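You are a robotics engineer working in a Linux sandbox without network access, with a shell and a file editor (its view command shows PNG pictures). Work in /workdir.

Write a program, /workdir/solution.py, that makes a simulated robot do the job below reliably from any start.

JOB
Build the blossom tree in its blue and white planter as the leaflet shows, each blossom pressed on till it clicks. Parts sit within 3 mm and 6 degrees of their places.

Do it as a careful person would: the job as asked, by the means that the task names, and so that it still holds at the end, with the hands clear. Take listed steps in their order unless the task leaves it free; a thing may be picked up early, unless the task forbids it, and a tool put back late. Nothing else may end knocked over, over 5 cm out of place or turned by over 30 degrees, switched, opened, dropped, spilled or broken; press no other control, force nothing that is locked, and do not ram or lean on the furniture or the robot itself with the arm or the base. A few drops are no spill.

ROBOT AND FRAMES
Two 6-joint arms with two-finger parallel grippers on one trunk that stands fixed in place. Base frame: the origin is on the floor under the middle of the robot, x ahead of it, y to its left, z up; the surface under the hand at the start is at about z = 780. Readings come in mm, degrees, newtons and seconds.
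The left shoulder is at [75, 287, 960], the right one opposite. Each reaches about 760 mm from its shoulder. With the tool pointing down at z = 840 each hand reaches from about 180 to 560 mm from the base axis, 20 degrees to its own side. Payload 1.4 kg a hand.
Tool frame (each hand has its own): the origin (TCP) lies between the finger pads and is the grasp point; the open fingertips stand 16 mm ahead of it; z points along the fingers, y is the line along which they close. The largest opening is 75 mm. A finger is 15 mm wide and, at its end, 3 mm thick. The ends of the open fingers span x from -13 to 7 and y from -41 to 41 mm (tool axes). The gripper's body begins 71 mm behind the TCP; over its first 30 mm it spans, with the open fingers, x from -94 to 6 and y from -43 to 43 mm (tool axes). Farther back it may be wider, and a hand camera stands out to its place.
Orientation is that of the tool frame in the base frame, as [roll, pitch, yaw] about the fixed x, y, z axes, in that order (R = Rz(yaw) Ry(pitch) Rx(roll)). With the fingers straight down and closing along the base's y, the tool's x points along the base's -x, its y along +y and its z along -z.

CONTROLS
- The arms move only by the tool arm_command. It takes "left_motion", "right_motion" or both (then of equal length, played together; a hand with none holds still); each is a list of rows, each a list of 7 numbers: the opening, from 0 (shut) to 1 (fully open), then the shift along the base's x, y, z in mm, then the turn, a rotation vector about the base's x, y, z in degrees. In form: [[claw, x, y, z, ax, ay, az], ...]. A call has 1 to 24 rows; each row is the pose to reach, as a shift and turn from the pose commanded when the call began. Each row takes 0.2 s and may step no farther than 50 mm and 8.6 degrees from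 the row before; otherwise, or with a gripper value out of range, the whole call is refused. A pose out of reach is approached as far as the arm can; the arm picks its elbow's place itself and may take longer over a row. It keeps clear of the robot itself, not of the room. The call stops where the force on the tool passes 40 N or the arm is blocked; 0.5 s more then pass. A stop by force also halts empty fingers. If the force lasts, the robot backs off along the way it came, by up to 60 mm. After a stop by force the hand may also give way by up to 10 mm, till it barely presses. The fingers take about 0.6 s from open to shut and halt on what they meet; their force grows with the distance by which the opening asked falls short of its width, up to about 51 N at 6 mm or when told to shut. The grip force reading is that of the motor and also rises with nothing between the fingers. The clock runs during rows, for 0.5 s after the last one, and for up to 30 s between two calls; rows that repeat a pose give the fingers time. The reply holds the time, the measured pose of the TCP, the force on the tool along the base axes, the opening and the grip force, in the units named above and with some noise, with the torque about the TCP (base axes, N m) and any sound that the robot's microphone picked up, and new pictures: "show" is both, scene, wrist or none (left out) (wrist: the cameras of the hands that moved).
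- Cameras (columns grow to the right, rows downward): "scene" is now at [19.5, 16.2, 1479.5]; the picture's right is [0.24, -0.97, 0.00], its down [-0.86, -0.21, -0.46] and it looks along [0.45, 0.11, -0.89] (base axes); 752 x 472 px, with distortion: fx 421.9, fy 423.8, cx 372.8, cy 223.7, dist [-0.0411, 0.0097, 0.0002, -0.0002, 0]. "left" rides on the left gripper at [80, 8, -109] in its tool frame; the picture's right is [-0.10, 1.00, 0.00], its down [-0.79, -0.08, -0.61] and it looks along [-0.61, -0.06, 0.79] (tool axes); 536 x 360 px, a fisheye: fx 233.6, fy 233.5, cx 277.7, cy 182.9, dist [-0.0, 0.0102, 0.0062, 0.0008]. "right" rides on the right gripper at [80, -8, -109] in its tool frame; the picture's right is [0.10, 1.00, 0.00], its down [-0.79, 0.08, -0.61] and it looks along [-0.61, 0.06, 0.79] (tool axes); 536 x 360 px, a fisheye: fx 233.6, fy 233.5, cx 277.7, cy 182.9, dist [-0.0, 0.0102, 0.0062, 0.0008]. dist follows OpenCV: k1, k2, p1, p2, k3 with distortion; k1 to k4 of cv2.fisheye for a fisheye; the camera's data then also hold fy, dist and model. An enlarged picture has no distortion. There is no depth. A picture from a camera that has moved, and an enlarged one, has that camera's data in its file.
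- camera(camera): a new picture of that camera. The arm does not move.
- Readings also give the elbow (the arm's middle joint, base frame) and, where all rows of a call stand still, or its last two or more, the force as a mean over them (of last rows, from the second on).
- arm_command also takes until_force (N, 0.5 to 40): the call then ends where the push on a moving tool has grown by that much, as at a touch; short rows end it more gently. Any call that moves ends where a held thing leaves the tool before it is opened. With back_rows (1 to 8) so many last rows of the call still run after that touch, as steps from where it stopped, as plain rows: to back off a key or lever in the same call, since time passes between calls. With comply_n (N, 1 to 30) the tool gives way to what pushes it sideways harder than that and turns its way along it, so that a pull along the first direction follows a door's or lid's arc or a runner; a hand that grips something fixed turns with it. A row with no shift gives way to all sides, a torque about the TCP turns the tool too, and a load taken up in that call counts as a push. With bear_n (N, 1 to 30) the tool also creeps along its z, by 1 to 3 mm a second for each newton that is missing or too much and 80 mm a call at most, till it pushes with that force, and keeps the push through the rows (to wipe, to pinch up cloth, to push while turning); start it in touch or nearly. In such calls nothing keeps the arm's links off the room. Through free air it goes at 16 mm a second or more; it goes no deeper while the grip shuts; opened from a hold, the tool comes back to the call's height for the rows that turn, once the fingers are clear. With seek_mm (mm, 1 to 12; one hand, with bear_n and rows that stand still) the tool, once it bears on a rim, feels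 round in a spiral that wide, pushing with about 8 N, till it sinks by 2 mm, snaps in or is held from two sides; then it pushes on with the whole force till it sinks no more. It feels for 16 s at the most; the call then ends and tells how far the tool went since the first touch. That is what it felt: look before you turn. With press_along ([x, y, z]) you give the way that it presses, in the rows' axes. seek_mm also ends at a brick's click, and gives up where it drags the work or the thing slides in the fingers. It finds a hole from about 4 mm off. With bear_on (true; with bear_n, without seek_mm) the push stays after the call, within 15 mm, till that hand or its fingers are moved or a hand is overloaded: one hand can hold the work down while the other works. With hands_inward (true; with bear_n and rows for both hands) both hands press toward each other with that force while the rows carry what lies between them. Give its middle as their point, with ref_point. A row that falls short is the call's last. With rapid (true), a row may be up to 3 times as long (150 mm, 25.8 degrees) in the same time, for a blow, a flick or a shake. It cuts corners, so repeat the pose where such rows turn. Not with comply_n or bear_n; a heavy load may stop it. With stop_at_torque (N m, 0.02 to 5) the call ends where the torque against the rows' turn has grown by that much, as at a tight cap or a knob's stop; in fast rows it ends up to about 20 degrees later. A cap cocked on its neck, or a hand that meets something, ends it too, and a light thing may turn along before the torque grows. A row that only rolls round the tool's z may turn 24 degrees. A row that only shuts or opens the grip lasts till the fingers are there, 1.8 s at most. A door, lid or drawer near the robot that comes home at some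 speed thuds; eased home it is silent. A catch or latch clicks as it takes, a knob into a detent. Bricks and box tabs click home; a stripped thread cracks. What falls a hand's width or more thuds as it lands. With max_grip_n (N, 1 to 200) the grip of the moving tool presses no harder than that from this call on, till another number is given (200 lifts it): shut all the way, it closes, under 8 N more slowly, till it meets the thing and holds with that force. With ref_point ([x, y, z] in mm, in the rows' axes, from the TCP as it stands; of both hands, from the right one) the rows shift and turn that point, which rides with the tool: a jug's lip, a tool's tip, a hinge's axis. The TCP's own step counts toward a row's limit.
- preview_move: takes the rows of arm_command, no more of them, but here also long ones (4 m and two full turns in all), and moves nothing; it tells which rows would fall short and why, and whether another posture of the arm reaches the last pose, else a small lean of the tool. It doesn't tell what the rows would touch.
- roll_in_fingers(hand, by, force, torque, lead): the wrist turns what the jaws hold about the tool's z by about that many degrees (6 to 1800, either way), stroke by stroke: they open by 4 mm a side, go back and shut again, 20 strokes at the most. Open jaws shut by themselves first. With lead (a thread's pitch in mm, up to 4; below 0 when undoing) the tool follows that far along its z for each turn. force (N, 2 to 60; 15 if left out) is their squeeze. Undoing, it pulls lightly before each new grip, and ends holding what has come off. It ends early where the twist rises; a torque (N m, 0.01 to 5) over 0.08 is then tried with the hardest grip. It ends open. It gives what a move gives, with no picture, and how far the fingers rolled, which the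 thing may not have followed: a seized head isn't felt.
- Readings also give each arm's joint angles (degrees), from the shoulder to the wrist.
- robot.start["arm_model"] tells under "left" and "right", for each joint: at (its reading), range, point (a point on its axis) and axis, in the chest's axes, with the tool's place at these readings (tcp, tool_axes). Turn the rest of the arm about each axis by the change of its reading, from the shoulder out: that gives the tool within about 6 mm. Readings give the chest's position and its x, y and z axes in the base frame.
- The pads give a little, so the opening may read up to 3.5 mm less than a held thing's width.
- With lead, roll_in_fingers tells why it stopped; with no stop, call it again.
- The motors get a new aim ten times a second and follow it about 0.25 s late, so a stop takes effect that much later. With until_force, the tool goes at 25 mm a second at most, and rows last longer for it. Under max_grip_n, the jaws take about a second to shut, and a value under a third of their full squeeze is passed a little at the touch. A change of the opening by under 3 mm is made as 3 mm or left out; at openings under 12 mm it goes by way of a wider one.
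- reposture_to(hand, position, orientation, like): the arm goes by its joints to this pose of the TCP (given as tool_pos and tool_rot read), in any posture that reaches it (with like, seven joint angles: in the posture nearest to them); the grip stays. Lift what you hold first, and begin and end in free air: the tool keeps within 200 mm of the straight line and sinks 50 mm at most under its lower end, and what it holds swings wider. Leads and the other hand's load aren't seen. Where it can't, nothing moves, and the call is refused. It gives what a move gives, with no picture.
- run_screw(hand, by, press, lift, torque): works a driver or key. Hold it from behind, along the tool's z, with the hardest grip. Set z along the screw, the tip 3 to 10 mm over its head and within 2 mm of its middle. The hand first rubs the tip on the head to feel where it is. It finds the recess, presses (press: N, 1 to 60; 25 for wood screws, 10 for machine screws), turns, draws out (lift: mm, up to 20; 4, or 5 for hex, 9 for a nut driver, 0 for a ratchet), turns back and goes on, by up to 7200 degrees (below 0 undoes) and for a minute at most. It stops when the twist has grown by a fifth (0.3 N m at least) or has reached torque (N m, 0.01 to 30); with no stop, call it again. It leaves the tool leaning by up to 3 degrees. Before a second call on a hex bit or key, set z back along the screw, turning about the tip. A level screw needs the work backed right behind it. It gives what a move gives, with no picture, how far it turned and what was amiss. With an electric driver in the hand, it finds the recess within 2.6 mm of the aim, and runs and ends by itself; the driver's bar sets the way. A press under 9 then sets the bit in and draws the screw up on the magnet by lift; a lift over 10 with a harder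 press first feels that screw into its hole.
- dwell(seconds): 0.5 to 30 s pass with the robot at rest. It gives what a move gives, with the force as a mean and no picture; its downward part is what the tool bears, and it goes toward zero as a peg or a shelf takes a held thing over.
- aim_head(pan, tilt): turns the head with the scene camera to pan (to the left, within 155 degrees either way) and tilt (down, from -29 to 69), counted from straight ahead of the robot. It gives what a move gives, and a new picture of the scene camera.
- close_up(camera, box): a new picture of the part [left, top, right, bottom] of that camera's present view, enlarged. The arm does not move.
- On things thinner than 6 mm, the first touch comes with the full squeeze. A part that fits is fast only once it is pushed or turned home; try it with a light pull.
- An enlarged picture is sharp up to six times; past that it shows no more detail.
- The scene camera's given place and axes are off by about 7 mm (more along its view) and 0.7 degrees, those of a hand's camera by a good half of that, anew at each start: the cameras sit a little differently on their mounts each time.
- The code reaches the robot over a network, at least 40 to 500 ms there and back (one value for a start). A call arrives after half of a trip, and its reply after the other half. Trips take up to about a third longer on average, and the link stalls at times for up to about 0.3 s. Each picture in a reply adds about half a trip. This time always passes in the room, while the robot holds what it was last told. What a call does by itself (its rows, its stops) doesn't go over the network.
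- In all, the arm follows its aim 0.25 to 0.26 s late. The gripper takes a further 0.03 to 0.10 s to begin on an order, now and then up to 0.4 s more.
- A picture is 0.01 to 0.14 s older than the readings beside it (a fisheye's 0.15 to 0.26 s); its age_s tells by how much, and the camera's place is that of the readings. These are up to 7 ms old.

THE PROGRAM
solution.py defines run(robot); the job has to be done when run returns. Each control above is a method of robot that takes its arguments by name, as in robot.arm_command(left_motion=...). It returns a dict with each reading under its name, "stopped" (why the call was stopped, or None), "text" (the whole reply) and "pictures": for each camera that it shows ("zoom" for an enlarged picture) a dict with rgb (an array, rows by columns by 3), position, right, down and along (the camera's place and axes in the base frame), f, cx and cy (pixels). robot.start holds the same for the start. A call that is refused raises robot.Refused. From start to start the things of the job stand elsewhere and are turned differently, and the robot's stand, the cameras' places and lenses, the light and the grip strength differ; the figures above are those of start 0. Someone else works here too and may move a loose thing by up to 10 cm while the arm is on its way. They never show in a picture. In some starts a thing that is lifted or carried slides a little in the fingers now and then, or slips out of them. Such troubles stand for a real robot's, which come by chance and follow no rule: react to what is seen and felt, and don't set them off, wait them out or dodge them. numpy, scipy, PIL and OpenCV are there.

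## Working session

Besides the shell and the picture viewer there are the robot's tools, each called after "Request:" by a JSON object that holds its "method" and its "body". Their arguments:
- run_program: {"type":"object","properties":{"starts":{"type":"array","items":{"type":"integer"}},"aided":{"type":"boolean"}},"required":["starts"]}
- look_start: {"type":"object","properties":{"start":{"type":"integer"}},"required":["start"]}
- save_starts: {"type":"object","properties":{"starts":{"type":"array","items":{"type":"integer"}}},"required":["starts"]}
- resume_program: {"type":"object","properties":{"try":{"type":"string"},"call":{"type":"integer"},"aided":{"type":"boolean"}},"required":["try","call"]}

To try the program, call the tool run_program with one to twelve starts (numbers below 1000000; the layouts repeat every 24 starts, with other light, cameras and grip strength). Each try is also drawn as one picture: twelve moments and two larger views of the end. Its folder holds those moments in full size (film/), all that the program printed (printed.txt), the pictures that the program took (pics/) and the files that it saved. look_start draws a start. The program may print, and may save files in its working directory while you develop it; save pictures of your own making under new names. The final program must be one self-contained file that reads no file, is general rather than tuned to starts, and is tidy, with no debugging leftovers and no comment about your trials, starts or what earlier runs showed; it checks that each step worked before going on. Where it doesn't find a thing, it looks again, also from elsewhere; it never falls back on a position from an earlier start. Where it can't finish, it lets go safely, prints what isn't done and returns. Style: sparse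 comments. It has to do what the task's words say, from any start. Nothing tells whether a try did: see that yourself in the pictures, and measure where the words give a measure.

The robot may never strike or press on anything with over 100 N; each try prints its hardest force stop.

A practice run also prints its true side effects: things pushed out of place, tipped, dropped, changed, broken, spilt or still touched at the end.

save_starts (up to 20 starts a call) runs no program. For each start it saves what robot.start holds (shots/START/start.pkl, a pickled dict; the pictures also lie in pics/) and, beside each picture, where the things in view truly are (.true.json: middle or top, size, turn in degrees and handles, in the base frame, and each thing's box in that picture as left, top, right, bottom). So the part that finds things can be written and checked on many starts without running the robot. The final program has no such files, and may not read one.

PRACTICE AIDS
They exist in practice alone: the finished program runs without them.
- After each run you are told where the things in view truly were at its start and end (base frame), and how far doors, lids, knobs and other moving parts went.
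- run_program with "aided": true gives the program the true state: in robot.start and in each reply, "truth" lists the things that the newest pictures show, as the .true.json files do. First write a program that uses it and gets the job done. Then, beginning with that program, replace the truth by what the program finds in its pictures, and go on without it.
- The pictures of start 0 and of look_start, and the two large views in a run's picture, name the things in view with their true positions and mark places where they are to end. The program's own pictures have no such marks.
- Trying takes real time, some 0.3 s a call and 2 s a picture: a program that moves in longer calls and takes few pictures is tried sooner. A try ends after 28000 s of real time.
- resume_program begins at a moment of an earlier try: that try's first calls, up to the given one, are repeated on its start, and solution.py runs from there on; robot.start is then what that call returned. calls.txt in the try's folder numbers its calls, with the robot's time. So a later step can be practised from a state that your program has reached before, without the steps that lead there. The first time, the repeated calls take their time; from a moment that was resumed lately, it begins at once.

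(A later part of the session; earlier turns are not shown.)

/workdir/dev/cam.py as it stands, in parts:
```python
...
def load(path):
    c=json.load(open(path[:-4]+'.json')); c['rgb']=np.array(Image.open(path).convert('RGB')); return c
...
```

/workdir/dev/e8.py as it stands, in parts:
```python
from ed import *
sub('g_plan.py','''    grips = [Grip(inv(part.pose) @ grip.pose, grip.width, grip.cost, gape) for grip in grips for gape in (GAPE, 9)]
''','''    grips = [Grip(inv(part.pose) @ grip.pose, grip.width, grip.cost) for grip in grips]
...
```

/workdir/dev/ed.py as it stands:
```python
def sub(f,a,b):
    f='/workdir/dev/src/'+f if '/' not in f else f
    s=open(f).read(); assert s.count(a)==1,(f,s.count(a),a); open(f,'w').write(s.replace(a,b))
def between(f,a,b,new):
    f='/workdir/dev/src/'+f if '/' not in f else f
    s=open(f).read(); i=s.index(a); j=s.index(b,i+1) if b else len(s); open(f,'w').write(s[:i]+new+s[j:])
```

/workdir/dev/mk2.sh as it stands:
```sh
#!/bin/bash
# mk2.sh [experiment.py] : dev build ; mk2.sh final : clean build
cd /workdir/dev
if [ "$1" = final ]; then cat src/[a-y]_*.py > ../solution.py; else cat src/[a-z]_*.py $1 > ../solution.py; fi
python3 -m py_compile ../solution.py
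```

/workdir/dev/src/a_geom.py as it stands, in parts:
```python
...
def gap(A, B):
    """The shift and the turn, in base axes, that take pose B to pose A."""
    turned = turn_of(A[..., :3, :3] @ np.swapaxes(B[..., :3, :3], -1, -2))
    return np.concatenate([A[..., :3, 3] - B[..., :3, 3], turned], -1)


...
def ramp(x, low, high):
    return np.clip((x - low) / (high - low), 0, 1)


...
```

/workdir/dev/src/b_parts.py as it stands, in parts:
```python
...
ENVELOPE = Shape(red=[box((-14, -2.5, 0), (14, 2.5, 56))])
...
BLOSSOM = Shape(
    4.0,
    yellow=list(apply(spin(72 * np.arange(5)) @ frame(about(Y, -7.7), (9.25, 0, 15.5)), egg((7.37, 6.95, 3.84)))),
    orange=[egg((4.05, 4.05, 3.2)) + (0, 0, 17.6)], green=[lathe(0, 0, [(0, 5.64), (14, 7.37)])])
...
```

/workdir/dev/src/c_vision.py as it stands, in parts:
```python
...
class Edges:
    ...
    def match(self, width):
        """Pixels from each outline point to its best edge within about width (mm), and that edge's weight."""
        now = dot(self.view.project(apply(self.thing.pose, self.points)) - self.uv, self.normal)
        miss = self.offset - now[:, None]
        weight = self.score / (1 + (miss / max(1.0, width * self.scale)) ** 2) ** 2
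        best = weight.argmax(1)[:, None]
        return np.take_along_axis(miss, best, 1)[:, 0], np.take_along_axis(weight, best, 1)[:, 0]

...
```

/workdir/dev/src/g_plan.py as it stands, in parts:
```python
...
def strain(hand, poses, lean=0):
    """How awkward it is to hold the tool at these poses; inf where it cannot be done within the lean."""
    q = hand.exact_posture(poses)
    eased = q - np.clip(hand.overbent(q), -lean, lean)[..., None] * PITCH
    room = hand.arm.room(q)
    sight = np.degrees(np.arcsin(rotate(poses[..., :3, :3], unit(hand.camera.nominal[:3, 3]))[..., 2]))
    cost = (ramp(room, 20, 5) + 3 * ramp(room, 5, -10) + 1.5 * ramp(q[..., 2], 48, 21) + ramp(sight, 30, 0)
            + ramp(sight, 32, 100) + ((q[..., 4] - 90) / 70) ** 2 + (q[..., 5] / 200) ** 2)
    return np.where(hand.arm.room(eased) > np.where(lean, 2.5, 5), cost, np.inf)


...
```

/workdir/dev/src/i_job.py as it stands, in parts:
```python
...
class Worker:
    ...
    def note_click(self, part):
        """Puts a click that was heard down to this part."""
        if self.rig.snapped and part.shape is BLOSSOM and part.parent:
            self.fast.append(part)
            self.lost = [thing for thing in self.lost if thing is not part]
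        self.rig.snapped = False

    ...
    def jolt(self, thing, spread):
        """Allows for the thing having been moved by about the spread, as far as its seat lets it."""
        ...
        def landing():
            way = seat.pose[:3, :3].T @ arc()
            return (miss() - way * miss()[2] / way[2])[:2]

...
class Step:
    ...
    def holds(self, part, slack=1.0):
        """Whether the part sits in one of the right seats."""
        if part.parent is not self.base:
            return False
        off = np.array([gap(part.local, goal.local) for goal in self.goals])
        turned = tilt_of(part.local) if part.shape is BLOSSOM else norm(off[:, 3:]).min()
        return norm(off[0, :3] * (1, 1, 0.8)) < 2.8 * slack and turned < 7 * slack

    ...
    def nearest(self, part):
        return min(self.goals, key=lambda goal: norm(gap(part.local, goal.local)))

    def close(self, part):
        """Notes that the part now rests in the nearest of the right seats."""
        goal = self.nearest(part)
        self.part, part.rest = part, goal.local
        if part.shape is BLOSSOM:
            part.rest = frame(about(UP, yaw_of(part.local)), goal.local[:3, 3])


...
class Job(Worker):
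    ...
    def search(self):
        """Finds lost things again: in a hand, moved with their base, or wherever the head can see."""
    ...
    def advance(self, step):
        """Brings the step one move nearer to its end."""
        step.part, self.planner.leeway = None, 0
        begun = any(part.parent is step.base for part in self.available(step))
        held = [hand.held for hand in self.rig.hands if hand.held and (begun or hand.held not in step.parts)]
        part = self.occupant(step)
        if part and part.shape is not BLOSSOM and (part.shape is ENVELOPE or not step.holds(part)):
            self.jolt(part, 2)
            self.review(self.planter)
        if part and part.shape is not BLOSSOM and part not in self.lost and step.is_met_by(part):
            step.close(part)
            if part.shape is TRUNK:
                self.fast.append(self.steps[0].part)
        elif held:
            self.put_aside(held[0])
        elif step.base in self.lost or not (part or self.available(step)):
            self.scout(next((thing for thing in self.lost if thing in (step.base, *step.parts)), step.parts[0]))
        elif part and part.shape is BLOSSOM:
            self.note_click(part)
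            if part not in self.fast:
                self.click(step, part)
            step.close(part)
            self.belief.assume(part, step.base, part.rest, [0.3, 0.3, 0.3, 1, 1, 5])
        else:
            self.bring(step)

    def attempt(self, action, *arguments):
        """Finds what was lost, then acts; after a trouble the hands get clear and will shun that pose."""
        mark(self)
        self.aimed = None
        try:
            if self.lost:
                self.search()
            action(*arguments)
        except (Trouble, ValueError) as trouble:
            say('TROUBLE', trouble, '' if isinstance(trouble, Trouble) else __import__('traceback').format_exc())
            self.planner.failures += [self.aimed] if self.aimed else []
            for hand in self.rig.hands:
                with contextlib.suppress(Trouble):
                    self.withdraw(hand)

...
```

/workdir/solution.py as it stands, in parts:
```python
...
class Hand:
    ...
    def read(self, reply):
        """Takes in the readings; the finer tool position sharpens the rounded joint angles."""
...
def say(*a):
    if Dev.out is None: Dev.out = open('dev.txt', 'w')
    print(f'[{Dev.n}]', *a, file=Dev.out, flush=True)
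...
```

```bash
cd /workdir/dev; cat ff.sh; sed -n 1,60p feas.py; cat src/z_dev.py | sed -n 1,110p; grep -n "say(\|mark(\|compare(" src/[a-y]_*.py | wc -l
```

```text
cd /workdir/dev; (python3 feas.py 0 2 4 6 8 10 12 14 16 18 20 22 > /tmp/f1.txt 2>&1 & python3 feas.py 1 3 5 7 9 11 13 15 17 19 21 23 > /tmp/f2.txt 2>&1; wait); cat /tmp/f1.txt /tmp/f2.txt | sort -n
from dv2 import *
class FakeRobot:
    def __init__(s,st): s.start=st
def world(s):
    os.chdir('/tmp'); st=shot(s); job=Job(FakeRobot(st)); job.lost=[]; rig=job.rig; T=true_of(s)
    def put(b,t):
        b.local=frame(about(UP,t['yaw']),t['centre'])@frame(p=-b.shape.middle); rig.things.append(b)
        if b.shape is BLOSSOM and t['tilt']>20:
            r=spin({0:76}.get(s,t['yaw']))@ways_to_lie(BLOSSOM)[t['tilt']>100]; b.local=moved(r,vec(*t['centre'][:2],780)-apply(r,BLOSSOM.middle)*(1,1,0))
    g=lambda n:[t for t in T if t['name']==n]
    K=job.racked[0]; put(job.planter,g('planter')[0]); put(job.steps[0].parts[0],g('moss plate')[0]); put(K,g('tree trunk')[0]); K.local[2,3]=818
    for b,t in zip(job.blossoms,g('blossom')): put(b,t)
    for t in g('blossom tree leaflet')[:1]: put(Body(shape=STAND),t)
    job.rack.local=frame(about(UP,yaw_of(K.pose)),K.pose[:3,3])@shift(20,-55,-RACK_TOP); rig.things+=[job.rack]+job.racked[1:]
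    for b in job.racked: b.parent=job.rack; b.local=shift(*ON_RACK[b.shape],RACK_TOP)
    job.lost=[b for b in job.blossoms if b not in rig.things]
    if os.environ.get('JIT'):
        r=np.random.default_rng(int(os.environ['JIT'])*100+s)
        for h in rig.hands: h.tool.errors=np.r_[r.normal(0,1,6)*(.8,.4,.5,1.3,2,2),np.zeros(6)]
        job.planter.local=moved(job.planter.local@spin(r.uniform(-8,8)),vec(r.uniform(-5,25),r.uniform(-15,15),0))
        job.rack.local=moved(job.rack.local@spin(r.uniform(-8,8)),vec(r.uniform(-35,35),r.uniform(-10,40),0))
    for h in rig.hands: pose_hand(h,PARK)
    for t in rig.things:
        if t.shape in (PLANTER,PLATE,BLOSSOM): job.planner.note_table(t)
    print(s,'edge',round(job.planner.edge),end=' ')
    return job
def pose_hand(h,q):
    h.q=q.copy(); h.belief.drive(h.tool,h.q)
    for body, link in zip(h.limbs, h.arm.links(h.q)[1:]): body.local = link
def describe(p):
    g=p.grip.pose
    return '%s%.1f w%.0f t%.0f'%(p.hand.side[0],p.cost,p.grip.width,180-tilt_of(g))
if __name__=='__main__':
  for s in map(int,sys.argv[1:]) if sys.argv[1:] else range(24):
    job=world(s); o=[];t0=time.time(); M=job.steps[0].parts[0]; job.clearings=[apply(M.pose,(x,0,0))[:2] for x in (0,-50,50)]
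    for step in job.steps:
        d=''
        if step is job.steps[1]:
            for b in job.hemmed_in():
                p=job.planner.choose(b,job.table_stops(b,job.clearings[:3])); d+='(NOC)' if p is None else '(C%.1f)'%p.cost
                if p: b.local=p.seat.local
        if not any(p in job.rig.things and p.parent in(None,job.rack) for p in step.parts): o.append('-'); continue
        for i in range(5):
            try: part,p=job.choose(step) or (_ for _ in ()).throw(Trouble())
            except Trouble: d+='NONE'; part=step.parts[0]; p=Plan(None,None,step.goals[0],0); 
            else: d+=describe(p) if part.shape is not BLOSSOM else '%s%.1f'%(p.hand.side[0],p.cost)
            if 'NONE' in d and part.shape is BLOSSOM: break
            part.parent,part.local=p.seat.parent,p.seat.local
            if p.seat in step.goals: step.part=part; job.fast+=[part]*(part.shape is BLOSSOM); break
            d+='>T ' if p.seat.parent is None else '>S '
            if part.shape is BLOSSOM and abs(tilt_of(part.pose)-90)<1: r=spin(yaw_of(part.pose@frame(about(Y,90))))@ways_to_lie(BLOSSOM)[0]; part.local=moved(r,vec(*part.pose[:2,3],780)); d+='!'
        if part.shape is BLOSSOM and step.base.shape is not TRUNK: p=job.pinch_plan(step); d+='[%s]'%('NO' if p is None else '%s%.1f'%(p.hand.side[0],p.cost))
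        o.append(d)
    print('%2d'%s,'|'.join(o),'%.0fs'%(time.time()-t0),flush=True)


# ---- development only
import pickle, os, time
from PIL import Image
np.set_printoptions(precision=2, suppress=True, linewidth=200)
DOWN = np.diag([-1., 1, -1])
class Dev:
    n = 0; log = []; pics = {}; robot = None; looks = 0; truth = {}; t = 0; out = None
def say(*a):
    if Dev.out is None: Dev.out = open('dev.txt', 'w')
    print(f'[{Dev.n}]', *a, file=Dev.out, flush=True)
import io, glob, json
G = globals()
def freeze(obj, path, robot=None):
    named = {id(v): k for k, v in G.items() if isinstance(v, (Shape, type)) and not k.startswith('_') and getattr(v, '__module__', __name__) == __name__}
    named.update({id(f): i for i, f in enumerate(FINGERS)})
    class P(pickle.Pickler):
        def persistent_id(self, o):
            if id(o) in named: return ('g', named[id(o)])
            if o is Dev.robot and o is not None: return ('robot',)
            if isinstance(o, np.ndarray) and o.ndim == 3 and o.dtype == np.float32 and o.size > 1e5: return ('pic', Dev.pics.get(float(o[::37, ::41].sum(dtype=np.float64))), o.shape)
    with open(path, 'wb') as f: P(f).dump(obj)
def thaw(path, robot=None):
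    files = sorted(glob.glob(os.path.dirname(path) + '/pics/*.png'))
    seen = {}
    class U(pickle.Unpickler):
        def persistent_load(self, k):
            if k[0] == 'g': return FINGERS[k[1]] if isinstance(k[1], int) else G[k[1]]
            if k[0] == 'robot': return robot
            if robot is None and k[1] is not None:
                for f in files[max(0, k[1] - 3):k[1] + 4] + files[::-1]:
                    a = np.array(Image.open(f).convert('RGB')).astype(np.float32)
                    if float(a[::37, ::41].sum(dtype=np.float64)) == keys[k[1]]: return a
            return np.zeros(k[2], np.float32)
    keys = {v: k for k, v in pickle.load(open(os.path.dirname(path) + '/pics.pkl', 'rb')).items()}
    return U(open(path, 'rb')).load()
def note_pictures(r):
    for p in (r.get('pictures') or {}).values():
        Dev.pics.setdefault(float(np.asarray(p['rgb'], np.float32)[::37, ::41].sum(dtype=np.float64)), len(Dev.pics))
        pickle.dump(Dev.pics, open('pics.pkl', 'wb'))
_init = Rig.__init__
def init(self, robot):
    Dev.robot = robot; note_pictures(robot.start); Dev.truth = robot.start.get('truth'); _init(self, robot)
Rig.__init__ = init
def draw(view, things, scene, gamma=.8):
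    im = np.ascontiguousarray((255 * (view.rgb / 255) ** gamma).astype(np.uint8))
    for t in things:
        e = Edges(view, t, scene, 1.5)
        if not e.count: continue
        m, w = e.match(.7)
        for p, ww in zip(e.uv, w):
            cv2.circle(im, tuple((p * 16).round().astype(int)), 14, (0, 255, 255) if ww > .15 else (255, 0, 255), -1, cv2.LINE_AA, 4)
    return im
_call, _fit, _follow = Rig.call, Belief.fit, Rig.follow
def call(self, name, **kw):
    r = _call(self, name, **kw); Dev.n += 1; note_pictures(r)
    if r.get('truth'):
        Dev.truth = r['truth']
    Dev.log.append(dict(n=Dev.n, call=name, kw=kw, **{k: v for k, v in r.items() if k != 'pictures'}))
    for l in r['text'].split('\n'):
        if any(w in l.lower() for w in ('heard', 'out of reach')): say('HEARD', l)
    if r['stopped']: say('STOP', r['stopped'])
    return r
def fit(self, views, things, scene):
    before = {t: t.local for t in things}; t0 = time.process_time()
    freeze((self, views, things, scene), f'F{Dev.looks+1:03d}.pk')
    r = _fit(self, views, things, scene); Dev.looks += 1
    say(f'look{Dev.looks} {time.process_time()-t0:.1f}s', ' '.join(f'{t.name}:{s:.2f}' + ('' if t.slot is None else '(%.1f,%.1f)' % tuple(norm(gap(t.local, before[t]).reshape(2, 3)))) for t, s in r.items()))
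    for i, v in enumerate(views):
        im = draw(v, things, scene); cv2.putText(im, f'{Dev.looks} c{Dev.n}', (3, 16), 0, .6, (255, 0, 255), 2)
        Image.fromarray(im).save(f'L{Dev.looks:03d}_{i}.jpg', quality=88)
    return r
def follow(self, hand, path):
    q0 = hand.q; _follow(self, hand, path)
    Dev.log[-1]['move'] = (hand.side, q0, path[-1], hand.q, hand.aim, hand.sense, hand.learnt.copy(), hand.held and hand.held.name)
Rig.call, Belief.fit, Rig.follow = call, fit, follow
def dump(): pickle.dump(Dev.log, open('log.pkl', 'wb'))
NAMES = {'planter': PLANTER, 'moss plate': PLATE, 'tree trunk': TRUNK, 'lucky envelope': ENVELOPE, 'long branch': LONG, 'short branch': SHORT, 'blossom': BLOSSOM, 'branch rack': RACK, 'blossom tree leaflet': STAND}
def compare(rig, only=None):
    T = Dev.truth['things'] if isinstance(Dev.truth, dict) else Dev.truth or []
    o = []
    for b in only or rig.things:
        c = [t for t in T if NAMES.get(t['name']) is b.shape]
        if not c: continue
        t = min(c, key=lambda t: norm(b.middle - t['centre'])); dy = wrap(yaw_of(b.pose) - t['yaw'])
        if b.shape is BLOSSOM: dy = (dy + 36) % 72 - 36
        o.append('%s(%.0f,%.0f,%.0f|%.0f,%.0f/%d)' % (b.name[:5], *(b.middle - t['centre']), dy, tilt_of(b.pose), t['tilt']))
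    return ' '.join(o)
def from_truth(rig):
    out = {}
    for t in Dev.truth['things'] if isinstance(Dev.truth, dict) else Dev.truth:
        s = NAMES.get(t['name'])
        if s is None: continue
        T = frame(about(UP, t['yaw']), t['centre']) @ frame(p=-s.middle)
        b = Body(T, None, s, t['name']); rig.things.append(b); out.setdefault(t['name'], []).append(b)
        if s in (RACK, STAND): continue
        flat = s in (PLANTER, PLATE, BLOSSOM)
        if flat: b.local[2, 3] = 788 if 785 < T[2, 3] < 792 else 780
        rig.belief.add(b, [8, 8, .3, .3, .3, 3] if flat else [8, 8, 1, 2, 2, 3])
    return out
def mark(job, *more):
    freeze((job, more), f'C{Dev.n:03d}.pk'); say('CHECKPOINT', Dev.n)
_run = run
def main(robot): _run(robot)
def run(robot):
    try: main(robot)
    finally: dump()
29
```

```bash
cd /workdir/dev; cat > q30.py <<'E'
import sys,glob,re,pickle,numpy as np
rows=[]
for r in sys.argv[1:]:
  for d in sorted(glob.glob(f'/workdir/runs/{int(r):03d}_start*')):
    try: log={e['n']:e for e in pickle.load(open(d+'/log.pkl','rb'))}
    except Exception: continue
    cur=None
    for l in open(d+'/dev.txt'):
        m=re.match(r'\[(\d+)\] (\S+)',l)
        if not m: continue
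        n,k=int(m[1]),m[2]
        if k=='PLAN':
            cur=dict(d=d[-11:],name=l.split()[2],side='left' if ' left ' in l else 'right',h=0,p=0,q=None,g=0); rows.append(cur)
        elif cur and k=='hover':
            cur['h']+=1
            if cur['q'] is None: cur['q']=log[n][cur['side']+'_joint angles'][3]
        elif cur and k=='PECK': cur['p']+=1
rows=[r for r in rows if r['q'] is not None]
q=np.array([r['q'] for r in rows]);h=np.array([r['h'] for r in rows]);p=np.array([r['p'] for r in rows])
for a,b in ((0,26),(26,30),(30,34),(34,40),(40,50),(50,70),(70,180)):
    s=(q>=a)&(q<b)
    if s.any(): print(a,b,s.sum(),'hovers %.1f pecks %.2f max %d'%(h[s].mean(),p[s].mean(),p[s].max()))
print([(r['d'],r['name'],r['q'],r['h'],r['p']) for r in rows if r['q']<32])
E
python3 q30.py 35 37 38 41; bash ff.sh > /tmp/ff_before.txt; cut -c1-210 /tmp/ff_before.txt | head -8
```

```text
0 edge 223  0 l0.1 w28 t20|l0.5 w10 t26|l3.3 w28 t55|l0.6 w10 t20|l0.7 w10 t20|l0.0[r2.7]|r0.0[r1.9]|l0.2[r2.4]|r0.2[r1.7]|l1.7|r7.6>T l1.7 29s
1 edge 320  1 r0.5 w28 t30|l1.4 w10 t38|l2.6 w28 t55|l0.9 w10 t30|l1.6 w10 t40|l0.4[l2.5]|r0.5[r1.9]|l1.2[l1.7]|r0.7[r1.7]|l1.6|r1.6 16s
2 edge 205  2 l0.1 w28 t20|l0.5 w10 t25|l4.0 w28 t55|l0.5 w10 t20|l0.5 w10 t20|l0.1[r2.7]|l0.2[r2.0]|l0.5[r2.4]|r0.5[r1.8]|l0.9|r2.9 14s
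3 edge 377  3 r0.5 w28 t30|l1.6 w10 t43|l2.6 w28 t55|l0.9 w10 t30|l1.7 w10 t40|l0.8[l2.5]|r0.6[r1.9]|l3.1[l1.7]|r1.0[r1.7]|r2.8|r2.2 9s
4 edge 213  4 l0.1 w28 t20|(C2.1)l0.4 w10 t25|l3.4 w28 t55|l0.5 w10 t20|r0.5 w10 t20|l0.0[l2.6]|r0.0[l1.9]|l0.3[l1.9]|r0.1[r2.2]|r0.4|r2.6 7s
5 edge 217  5 l0.4 w28 t20|(C2.1)(C2.2)l1.4 w13 t18|l2.4 w28 t5|l1.5 w10 t30|l3.2 w9 t19|r0.0[r4.6]|l0.1[l3.8]|r0.0[l2.4]|l0.1[l1.9]|r0.1|r3.0 16s
6 edge 229  6 l0.1 w28 t20|(C2.0)l0.5 w10 t25|l3.0 w28 t55|l0.6 w10 t20|l1.6 w10 t20|l0.1[r2.5]|r0.1[r2.1]|l0.9[l2.0]|r1.0[r1.9]|r1.9|r3.8 14s
7 edge 330  7 r0.4 w28 t20|l1.2 w10 t38|l2.7 w28 t55|l0.8 w10 t20|l1.5 w10 t40|l0.2[l2.5]|r0.3[r1.9]|l2.2[l1.7]|r0.7[r1.7]|l2.0|r1.1 4sTraceback (most recent call last):
  File "/workdir/dev/q30.py", line 16, in <module>
    if cur['q'] is None: cur['q']=log[n][cur['side']+'_joint angles'][3]
                                  ~~~~~~^^^^^^^^^^^^^^^^^^^^^^^^^^^^^
KeyError: 'right_joint angles'
```

```bash
cd /workdir/dev; sed -i "s/if cur\['q'\] is None: cur\['q'\]=log\[n\]\[cur\['side'\]+'_joint angles'\]\[3\]/if cur['q'] is None: cur['q']=next(log[m][cur['side']+'_joint angles'][3] for m in range(n,0,-1) if 'left_joint angles' in log[m])/" q30.py; python3 q30.py 35 37 38 41
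```

```text
26 30 2 hovers 69.5 pecks 5.00 max 8
30 34 1 hovers 20.0 pecks 2.00 max 2
34 40 8 hovers 5.9 pecks 1.00 max 1
40 50 43 hovers 5.7 pecks 1.58 max 6
50 70 180 hovers 2.5 pecks 1.17 max 7
70 180 294 hovers 2.5 pecks 1.30 max 6
[('035_start41', 'trunk', 30.0, 20, 2), ('041_start64', 'trunk', 29.7, 11, 2), ('041_start69', 'short', 29.6, 128, 8)]
```

```bash
cd /workdir/dev; python3 - <<'E'
from ed import *
sub('g_plan.py',"""1.5 * ramp(q[..., 2], 48, 21) + ramp(sight, 30, 0)
            + ramp(sight, 32, 100) +""","""1.5 * ramp(q[..., 2], 48, 21) + 1.5 * ramp(q[..., 2], 37, 27)
            + ramp(sight, 30, 0) + ramp(sight, 32, 100) +""")
E
./mk2.sh x0.py; bash ff.sh > /tmp/ff_after.txt; diff <(sed 's/ [0-9]*s$//' /tmp/ff_before.txt) <(sed 's/ [0-9]*s$//' /tmp/ff_after.txt) | cut -c1-220
```

```text
4c4
< 3 edge 377  3 r0.5 w28 t30|l1.6 w10 t43|l2.6 w28 t55|l0.9 w10 t30|l1.7 w10 t40|l0.8[l2.5]|r0.6[r1.9]|l3.1[l1.7]|r1.0[r1.7]|r2.8|r2.2
---
> 3 edge 377  3 r0.5 w28 t30|l1.6 w10 t43|l2.6 w28 t55|l0.9 w10 t30|l1.7 w10 t40|l0.8[l2.5]|r0.6[r1.9]|l3.3[l1.7]|r1.1[r1.7]|r2.8|r2.2
7c7
< 6 edge 229  6 l0.1 w28 t20|(C2.0)l0.5 w10 t25|l3.0 w28 t55|l0.6 w10 t20|l1.6 w10 t20|l0.1[r2.5]|r0.1[r2.1]|l0.9[l2.0]|r1.0[r1.9]|r1.9|r3.8
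---
> 6 edge 229  6 l0.1 w28 t20|(C2.0)l0.5 w10 t25|l3.0 w28 t55|l0.6 w10 t20|l2.2 w10 t20|l0.1[r2.5]|r0.1[r2.1]|l0.9[l2.0]|r1.0[r1.9]|r1.9|r3.8
12c12
< 11 edge 328 11 l0.1 w28 t20|l0.7 w10 t29|l2.6 w28 t55|l0.5 w10 t20|l1.1 w10 t30|l0.0[l2.5]|l0.5[l1.8]|l0.4[l1.7]|r1.6[r1.7]|l1.8|l2.5
---
> 11 edge 328 11 l0.1 w28 t20|l0.7 w10 t29|l2.6 w28 t55|l0.5 w10 t20|l1.1 w10 t30|l0.0[l2.5]|l0.5[l1.8]|l0.4[l1.7]|r1.6[r1.7]|l1.8|l2.6
16c16
< 15 edge 305 15 l0.4 w28 t20|l4.5 w16 t45|l6.1 w5 t15|l2.2 w10 t30|l4.1 w9 t19|l0.6[r5.0]|l0.2[l3.7]|r0.0[r1.7]|l0.0[l1.8]|l0.4|r2.0
---
> 15 edge 305 15 l0.4 w28 t20|l3.5 w10 t31>S l0.8 w13 t28|l6.2 w5 t15|l2.6 w9 t21|l4.1 w9 t19|l0.6[r5.0]|l0.2[l3.7]|r0.0[r1.7]|l0.0[l1.8]|l0.4|r2.0
18c18
< 17 edge 230 17 l0.3 w28 t20|(C3.8)(C2.1)l0.4 w10 t25|l3.5 w28 t55|l0.5 w10 t20|l1.3 w10 t20|r0.0[r2.6]|r0.1[l2.1]|l0.4[l2.1]|r0.1[r2.2]|r0.5|r1.0
---
> 17 edge 230 17 l0.3 w28 t20|(C3.8)(C2.1)l0.4 w10 t25|l3.5 w28 t55|l0.5 w10 t20|l1.6 w10 t20|r0.0[r2.6]|r0.1[l2.1]|l0.4[l2.1]|r0.1[r2.2]|r0.5|r1.0
20c20
< 19 edge 214 19 l0.1 w28 t20|l0.4 w10 t25|l2.9 w28 t55|l0.5 w10 t20|l3.1 w9 t34|l0.5[r2.7]|r0.0[l2.0]|l2.2[l2.1]|r1.1[r2.0]|r1.7|r13.8>T r2.5
---
> 19 edge 214 19 l0.1 w28 t20|l0.4 w10 t25|l2.9 w28 t55|l0.5 w10 t20|l3.1 w9 t34|r0.5[r2.7]|r0.0[l2.0]|l2.2[l2.1]|r1.1[r2.0]|r1.7|r13.8>T r2.5
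24c24
< 23 edge 335 23 l0.4 w28 t20|l0.8 w10 t29|l2.6 w28 t55|l0.6 w10 t20|l1.3 w10 t30|l0.1[l2.5]|r0.4[l1.9]|l0.7[l1.7]|r0.8[r1.6]|l0.6|r1.8
---
> 23 edge 335 23 l0.4 w28 t20|l0.8 w10 t29|l2.6 w28 t55|l0.6 w10 t20|l1.3 w10 t30|l0.1[l2.5]|r0.4[l1.9]|l0.7[l1.7]|r0.8[r1.6]|l0.6|r2.0
```

```bash
cd /workdir/dev; cat q21.py | head -40; python3 q21.py 41 | cut -c1-250
```

```text
from dv2 import *
# final true offsets of the parts from their places in the planter's frame
for d in sorted(glob.glob('/workdir/runs/0'+sys.argv[1]+'_*')):
    if not os.path.exists(d+'/log.pkl') or 'is built' not in open(d+'/printed.txt').read(): continue
    L=pickle.load(open(d+'/log.pkl','rb')); last={}
    for e in L[-12:]:
        T=e.get('truth') or []; T=T['things'] if isinstance(T,dict) else T
        if any(t['name']=='planter' for t in T): last={t['name']:t for t in T}; B=[t for t in T if t['name']=='blossom']
    if not last: continue
    p=last['planter']; P=frame(about(UP,p['yaw']),(*p['centre'][:2],780))
    K=P@shift(*HOLE[:2],SOIL+MOSS+1.3)
    want={'moss plate':(P@shift(0,0,SOIL+.4),PLATE),'tree trunk':(K,TRUNK),'lucky envelope':(P@shift(*SLOT[:2],SOIL+MOSS-16),ENVELOPE),'long branch':(K@shift(*SOCKETS[0]+UP),LONG),'short branch':(K@shift(*SOCKETS[1]+UP),SHORT)}
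    o=[]
    for n,(T,s) in want.items():
        if n not in last: o.append(n[:5]+' ?'); continue
        t=last[n]; off=P[:3,:3].T@(np.array(t['centre'])-apply(T,s.middle)); dy=(t['yaw']-p['yaw']+90)%180-90
        o.append('%s(%4.1f %4.1f %4.1f|%2d,%d)'%(n.split()[-1][:3] if 'branch' not in n else n[:3],*off,dy,t['tilt']))
    print(d[14:],' '.join(o),max(t['tilt'] for t in B))
    print('      yaws',[int((t['yaw']-last['tree trunk']['yaw']+36)%72-36) for t in B])
041_start60 pla( 0.0  0.0  0.1| 0,0) tru(-0.1 -0.3 -1.2| 0,0) env(-0.6 -0.5  0.0|-1,0) lon(-1.7 -0.3 -2.9| 0,3) sho( 0.8 -1.4 -3.2| 0,4) 4
      yaws [0, -1, 0, 2, 0, 0]
041_start61 pla( 0.0  1.0  0.1| 0,0) tru( 0.0  0.6 -1.2| 0,0) env( 0.1  0.5  0.0| 0,0) lon(-1.6 -0.7 -2.9| 0,4) sho( 0.6  0.0 -3.2| 0,4) 4
      yaws [0, -1, 0, -3, 2, -1]
041_start62 pla(-1.0  0.0  0.1| 0,0) tru( 0.0  0.3 -1.2| 2,0) env(-0.4  1.3  0.0| 0,0) lon(-1.4 -3.6 -2.9| 2,4) sho( 0.9  2.1 -3.2| 2,4) 4
      yaws [0, -1, 0, -1, 0, -1]
041_start63 pla( 1.0  1.0  0.1| 0,0) tru(-0.0  0.4 -1.2| 1,0) env(-0.0  0.4  0.0| 0,0) lon(-0.9 -2.2 -2.9| 1,4) sho( 1.6  1.4 -3.2| 1,4) 4
      yaws [-2, -1, 1, 0, 0, 1]
041_start64 pla(-1.1 -0.9  0.1|-1,0) tru(-0.0 -0.2 -1.2|-3,0) env(-0.3  0.8  0.0| 0,0) lon(-1.6  3.2 -2.9|-3,4) sho( 0.2 -4.1 -3.2|-3,4) 4
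      yaws [2, -1, 0, 0, 0, 0]
041_start65 pla(-1.0 -0.0  0.1| 0,0) tru(-0.0  0.7 -1.2| 1,0) env(-0.5  0.7  0.0| 0,0) lon(-1.0 -3.3 -2.9| 1,4) sho( 1.3  1.3 -3.2| 1,4) 4
      yaws [1, 0, 1, -2, 0, 0]
041_start66 pla(-1.2 -0.8  0.1| 0,0) tru( 0.7  0.2 -1.2| 1,0) env( 0.4  0.6  0.0| 0,0) lon(-0.8 -2.5 -2.9| 1,4) sho( 1.5 -0.3 -3.2| 1,4) 4
      yaws [-1, -1, 0, -1, -1, -1]
041_start67 pla(-0.9 -1.1  0.1| 0,0) tru(-0.0 -0.1 -1.2|-2,0) env(-0.0 -0.1  0.0| 0,0) lon(-1.9  1.0 -2.9|-2,3) sho( 0.5 -3.5 -3.2|-2,4) 4
      yaws [0, 1, 1, 0, 1, -3]
041_start68 pla(-1.0  0.1  0.1| 0,0) tru(-0.0  0.7 -1.2| 2,0) env( 0.5  0.4  0.0| 0,0) lon(-0.9 -2.4 -2.9| 2,3) sho( 1.1  1.5 -3.2| 2,4) 4
      yaws [-1, -1, 0, -1, -1, -1]
041_start69 pla(-0.0 -1.0  0.1| 0,0) tru( 0.0 -0.0 -1.2| 2,0) env(-0.0  0.0  0.0| 0,0) lon(-1.2 -4.4 -2.9| 2,4) sho( 1.1  1.2 -3.2| 2,4) 4
      yaws [-1, -1, 1, -10, 1, 0]
041_start70 pla(-1.3 -0.5  0.1| 0,0) tru(-0.5 -0.6 -1.2|-1,0) env(-1.3 -0.0  0.0| 0,0) lon(-1.2 -0.4 -2.9|-1,3) sho( 0.5 -2.5 -3.2|-1,4) 4
      yaws [1, 2, 1, 0, 1, 0]
041_start71 pla( 0.1 -1.0  0.1| 0,0) tru( 1.0 -1.1 -1.2|-2,0) env( 0.2 -0.4  0.0| 0,0) lon(-1.3  1.6 -2.9|-2,3) sho( 0.3 -4.3 -3.2|-2,4) 4
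      yaws [-5, -2, -1, 0, -3, 0]
```

```bash
cd /workdir/dev; python3 - <<'E'
from ed import *
sub('i_job.py',"""        if part and part.shape is not BLOSSOM and (part.shape is ENVELOPE or not step.holds(part)):
            self.jolt(part, 2)
""","""        if part and part.shape is BLOSSOM:
            self.note_click(part)
        elif part and (part.shape is ENVELOPE or not step.holds(part)):
            self.jolt(part, 2)
""")
sub('i_job.py',"""        elif part and part.shape is BLOSSOM:
            self.note_click(part)
            if part not in self.fast:
""","""        elif part and part.shape is BLOSSOM and (part in self.fast or step.tries > 4 or step.twist(part) < 6):
            if part not in self.fast:
""")
sub('i_job.py',"""    def close(self, part):
""","""    def twist(self, part):
        return abs(gap(part.local, self.nearest(part).local)[5])

    def close(self, part):
""")
E
cat x9.py; cat resume.txt resume_steps.txt; grep -n "left \[\|CHECKPOINT\|PLAN\|PINCH" /workdir/runs/041_start69/dev.txt | sed -n 18,60p | cut -c1-110; grep -h "left \[" /workdir/runs/04[1]_start*/dev.txt | awk '{print $(NF)}' | tr -d ']' | sort -g | awk 'NR<6{print} {a[NR]=$0} END{for(i=NR-8;i<=NR;i++)print a[i]}' | tr '\n' ' '
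```

```text
def main(robot):
    run, n = open('/workdir/dev/resume.txt').read().split()
    Dev.robot = robot; Dev.n = int(n)
    job, _ = thaw(f'/workdir/runs/{run}/C{int(n):03d}.pk', robot)
    if not job.undone(): job.attempt(job.review, job.planter)
    limit = int(open('/workdir/dev/resume_steps.txt').read())
    job.steps, rest = job.steps[:limit], job.steps[limit:]
    job.build(); job.finish()
    print([step.name for step in job.undone()])
038_start48 550
11
211:[252] CHECKPOINT 252
212:[252] CHECKPOINT 252
213:[252] PLAN short branch right 1.4 10.4 [ 12.61 -36.61  39.09] [-0.35  0.35 -0.87] goal
431:[526] left [ 0.29 -0.16 -0.24  1.05  2.58 -0.1 ]
432:[526] CHECKPOINT 526
433:[526] CHECKPOINT 526
434:[526] PLAN blossom left 0.0 31 [-5.03 -1.64 23.05] [ 0.36  0.12 -0.92] goal
455:[567] left [-0.57 -0.06  1.06 -0.27 -0.18 -1.96]
456:[567] CHECKPOINT 567
457:[567] PINCH left 2.5 36 [ 0.49  0.85 -0.21] [-0.87  0.5   0.  ]
466:[584] left [-26.25 -20.1   48.41] 0.3820899422202054
467:[584] CHECKPOINT 584
468:[584] PLAN blossom right 0.1 31 [-5.03  1.64 23.05] [ 0.36 -0.12 -0.92] goal
489:[619] left [ 0.2   0.04  1.07  0.68  0.1  -8.6 ]
490:[619] CHECKPOINT 619
491:[619] PINCH left 1.9 32 [ 0.49  0.85 -0.21] [-0.87  0.5   0.  ]
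498:[635] left [  8.05 -32.22  34.07] 0.6562257416956283
499:[635] CHECKPOINT 635
500:[635] PLAN blossom left 0.9 31 [ 3.66  5.04 22.29] [-0.29 -0.4  -0.87] goal
529:[684] left [-0.71 -0.6   1.46 -0.56  0.11 -0.92]
530:[684] CHECKPOINT 684
531:[684] PINCH left 2.1 32 [ 0.25  0.94 -0.21] [-0.97  0.26  0.  ]
541:[700] left [-72.37  -0.52  36.7 ] 0.6167650886541367
542:[700] CHECKPOINT 700
543:[700] PLAN blossom right 2.2 31 [-7.4   2.4  20.45] [ 0.67 -0.22 -0.71] goal
586:[733] left [ 0.02 -0.03  1.18  0.3   0.06  2.03]
587:[733] CHECKPOINT 733
588:[733] PINCH right 1.8 32 [-0.49  0.85 -0.21] [0.87 0.5  0.  ]
597:[748] left [48.23  3.75 34.43] 0.57607311359525
598:[748] CHECKPOINT 748
599:[748] PLAN blossom right 2.5 31 [-4.57  6.29 20.45] [ 0.42 -0.57 -0.71] goal
634:[797] left [-0.04  0.04  0.05 -0.14 -0.21  1.21]
635:[797] CHECKPOINT 797
636:[797] CHECKPOINT 797
644:[811] CHECKPOINT 811
650:[814] PLAN blossom left 1.6 31 [ 6.72  2.18 21.42] [-0.58 -0.19 -0.79] goal
683:[859] left [ 0.07 -0.17 -0.09 -0.43  0.08  0.11]
684:[859] CHECKPOINT 859
685:[859] CHECKPOINT 859
     1.1748685538008847 1.21 1.33 1.332073987752818 1.78 1.7934673496580402 2.03 2.87 2.89 
```

```bash
cd /workdir/dev; echo "041_start69 619" > resume.txt; echo 7 > resume_steps.txt; ./mk2.sh x9.py
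```

```text
(no output)
```

Request:
{"method": "resume_program", "body": {"try": "041_start69", "call": 619, "aided": true}}

```text
start 69: the program ran to its end; ended at 1475 s after 59 calls; force stops 0; side effects: none; picture: runs/045_start69/film.png
truly, at the start (base frame, mm): planter middle [509.0, -3.0, 806.0], turned -90.0 degrees; moss plate middle [392.0, -49.0, 801.0], turned -90.0 degrees; tree trunk middle [493.0, 255.0, 878.0], turned -96.0 degrees; lucky envelope middle [482.0, 145.0, 846.0], turned -96.0 degrees; long branch middle [391.0, 321.0, 837.0], turned -96.0 degrees; short branch middle [372.0, 197.0, 831.0], turned -96.0 degrees; blossom middle [512.0, -119.0, 790.0], turned 156.0 degrees; blossom middle [304.0, -236.0, 790.0], turned 49.0 degrees; blossom middle [366.0, -305.0, 798.0], turned -73.0 degrees; blossom middle [439.0, -153.0, 790.0], turned -27.0 degrees; blossom middle [556.0, -205.0, 790.0], turned 31.0 degrees; blossom middle [543.0, -321.0, 792.0], turned 111.0 degrees; blossom board middle [445.0, -255.0, 786.0], turned -90.0 degrees; branch rack middle [437.0, 250.0, 804.0], turned -96.0 degrees; parcel middle [645.0, -210.0, 815.0], turned -90.0 degrees; parcel middle [645.0, -80.0, 810.0], turned -90.0 degrees
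truly, at the end (base frame, mm): planter middle [509.0, -3.0, 806.0], turned -90.0 degrees; moss plate middle [508.0, -3.0, 847.0], turned -90.0 degrees; tree trunk middle [509.0, 13.0, 894.0], turned -88.0 degrees; lucky envelope middle [482.0, -45.0, 846.0], turned -90.0 degrees; long branch middle [497.0, 104.0, 909.0], turned -89.0 degrees; short branch middle [496.0, -66.0, 930.0], turned -88.0 degrees; blossom middle [484.0, 96.0, 947.0], turned 127.0 degrees; blossom middle [304.0, -236.0, 790.0], turned 49.0 degrees; blossom middle [366.0, -305.0, 798.0], turned -73.0 degrees; blossom middle [476.0, -54.0, 961.0], turned -17.0 degrees; blossom middle [556.0, -205.0, 790.0], turned 31.0 degrees; blossom middle [543.0, -321.0, 792.0], turned 111.0 degrees; blossom tree leaflet middle [420.0, -566.0, 913.0], turned -92.0 degrees; branch rack middle [437.0, 250.0, 804.0], turned -96.0 degrees; ink pad middle [480.0, 560.0, 788.0], turned -90.0 degrees; blossom board middle [445.0, -255.0, 786.0], turned -90.0 degrees
[]
```

```bash
cd /workdir/dev; grep -v "look[0-9]" ../runs/045_start69/dev.txt | cut -c1-150 | head -40
```

```text
[619] CHECKPOINT 619
[619] PLAN blossom right 0.2 31 [-5.03  1.64 23.05] [ 0.36 -0.12 -0.92] goal
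[628] grasp err [ 0.4   0.24 -0.2 ]
[629] width 31.3 31
[632] lifted 11 -0.2 31.3 burden 0.5
[633] lifted 25.7 -1.3 31.3 burden 0.2
[636] risen 27.3 25.7
[639] head insight 0.22
[641] spotter [   4.76    2.5    99.95   48.8    26.4  -102.98] 0.7
[647] hover [-0.33 -0.29] [-0.53 -0.76] 6.1
[648] PECK [-0.53 -0.35 -4.47] [-1.6 -1.6 -1.6]
[650] seen [-0.41 -0.11 -4.41] [-1.09  1.26 -0.91]
[651] press 2.5 [-0.6  0.1  1.5] [-1.7  -0.41 -2.46] [0. 0. 0.]
[656] left [-0.01 -0.54  1.16  0.55  0.08 -0.21]
[656] CHECKPOINT 656
[656] PINCH left 1.9 32 [ 0.49  0.85 -0.21] [-0.87  0.5   0.  ]
[666] grasp err [-1.01  1.64  0.35]
[667] grasp err [-0.02  0.69  1.33]
[668] HEARD heard: snap
[668] squeezed 12 30.7 [ 0.2 -1.3  0.8]
[673] left [  8.01 -32.43  34.04] 0.6553002845345297
[673] CHECKPOINT 673
[678] PLUMB 0 1.0 [-0.06  0.18  0.11 -0.69  0.03 -0.01]
[678] PLUMB -9 1.0 [-0.26 -2.22  0.05 -3.75  0.28  0.18]
[678] PLUMB 9 0.65 [ 0.06  1.65  0.57  6.82 -0.76 -0.85]
[678] REVIEW planter [] 
   moss plate [-0.32 -0.85  0.34  0.13  0.07  0.01] 
   trunk [ 0.54 -0.51  0.09 -0.03  0.04  1.13] 
   envelope [-0.06  0.18  0.11 -0.69  0.03 -0.01] 
   long branch [-0.35 -0.03 -0.22  2.96 -2.74 -0.84] 
   short branch [ 0.39  0.04 -0.35  1.97  2.76  0.33] 
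   blossom [-0.07  0.02  0.01 -0.49  0.24 71.38] 
   blossom [ -0.08  -0.17  -0.05   0.13  -0.59 143.14]
```

```bash
cd /workdir/dev; cp -r src old/src_ctx14; python3 - <<'E'
from ed import *
sub('i_job.py',"""            say('TROUBLE', trouble, '' if isinstance(trouble, Trouble) else __import__('traceback').format_exc())
""","""            say('TROUBLE', trouble, '' if isinstance(trouble, Trouble) else __import__('traceback').format_exc())
            print(f'Setback: {trouble}.')
""")
E
cat > strip.py <<'E'
import glob,re
out=[]
for f in sorted(glob.glob('/workdir/dev/src/[a-y]_*.py')):
    for l in open(f):
        if re.match(r'\s*(say|mark)\(',l) or l.strip()=='a = landing()': continue
        out.append(l)
open('/workdir/solution.py','w').write(''.join(out))
E
sed -i 's#then cat src/\[a-y\]_\*.py > ../solution.py;#then python3 strip.py;#' mk2.sh; ./mk2.sh final; cd ..; wc solution.py; python3 -m pyflakes solution.py 2>&1 | head; grep -n "say\|compare\|Dev\b\|open(\|import " solution.py; awk 'length>135' solution.py | wc -l; grep -n "#" solution.py | cut -c1-150
python3 - <<'E'
import ast,re,collections
s=open('/workdir/solution.py').read(); t=ast.parse(s)
names=collections.Counter(re.findall(r'[A-Za-z_]\w*',s))
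print([n for n,c in names.items() if c==1 and (re.search(r'(def|class) '+n+r'\b',s) or re.search(r'^\s*(\w+, )*'+n+r'(, \w+)* = ',s,re.M))])
for f in ast.walk(t):
    if isinstance(f,ast.FunctionDef):
        st={n.id for n in ast.walk(f) if isinstance(n,ast.Name) and isinstance(n.ctx,ast.Store)}|{a.arg for a in f.args.args}
        ld={n.id for n in ast.walk(f) if isinstance(n,ast.Name) and isinstance(n.ctx,ast.Load)}
        if st-ld-{'_','self'}: print(f.name,st-ld-{'_','self'})
E
```

```text
  2471  14909 123440 solution.py
python3.13: No module named pyflakes
6:import contextlib
7:import functools
8:import itertools
10:import cv2
11:import numpy as np
12:from scipy.spatial import ConvexHull
13:from scipy.spatial.transform import Rotation
4
19:# ---------------------------------------------------------------- geometry
191:# ---------------------------------------------------------------- models of the parts and of the gripper
268:# The dark patches on the leaflet's left half: from and to along its width, from and to along its height.
276:# A seated part's play: sideways, up and down, in lean and in yaw.
286:# ---------------------------------------------------------------- pictures
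531:# ---------------------------------------------------------------- arm geometry
604:# ---------------------------------------------------------------- the belief
761:# ---------------------------------------------------------------- hands, cameras and plain moves
1025:# ---------------------------------------------------------------- choosing grips and ways
1474:# ---------------------------------------------------------------- finding things
1727:# ---------------------------------------------------------------- handling parts
2078:# ---------------------------------------------------------------- the job
[]
```

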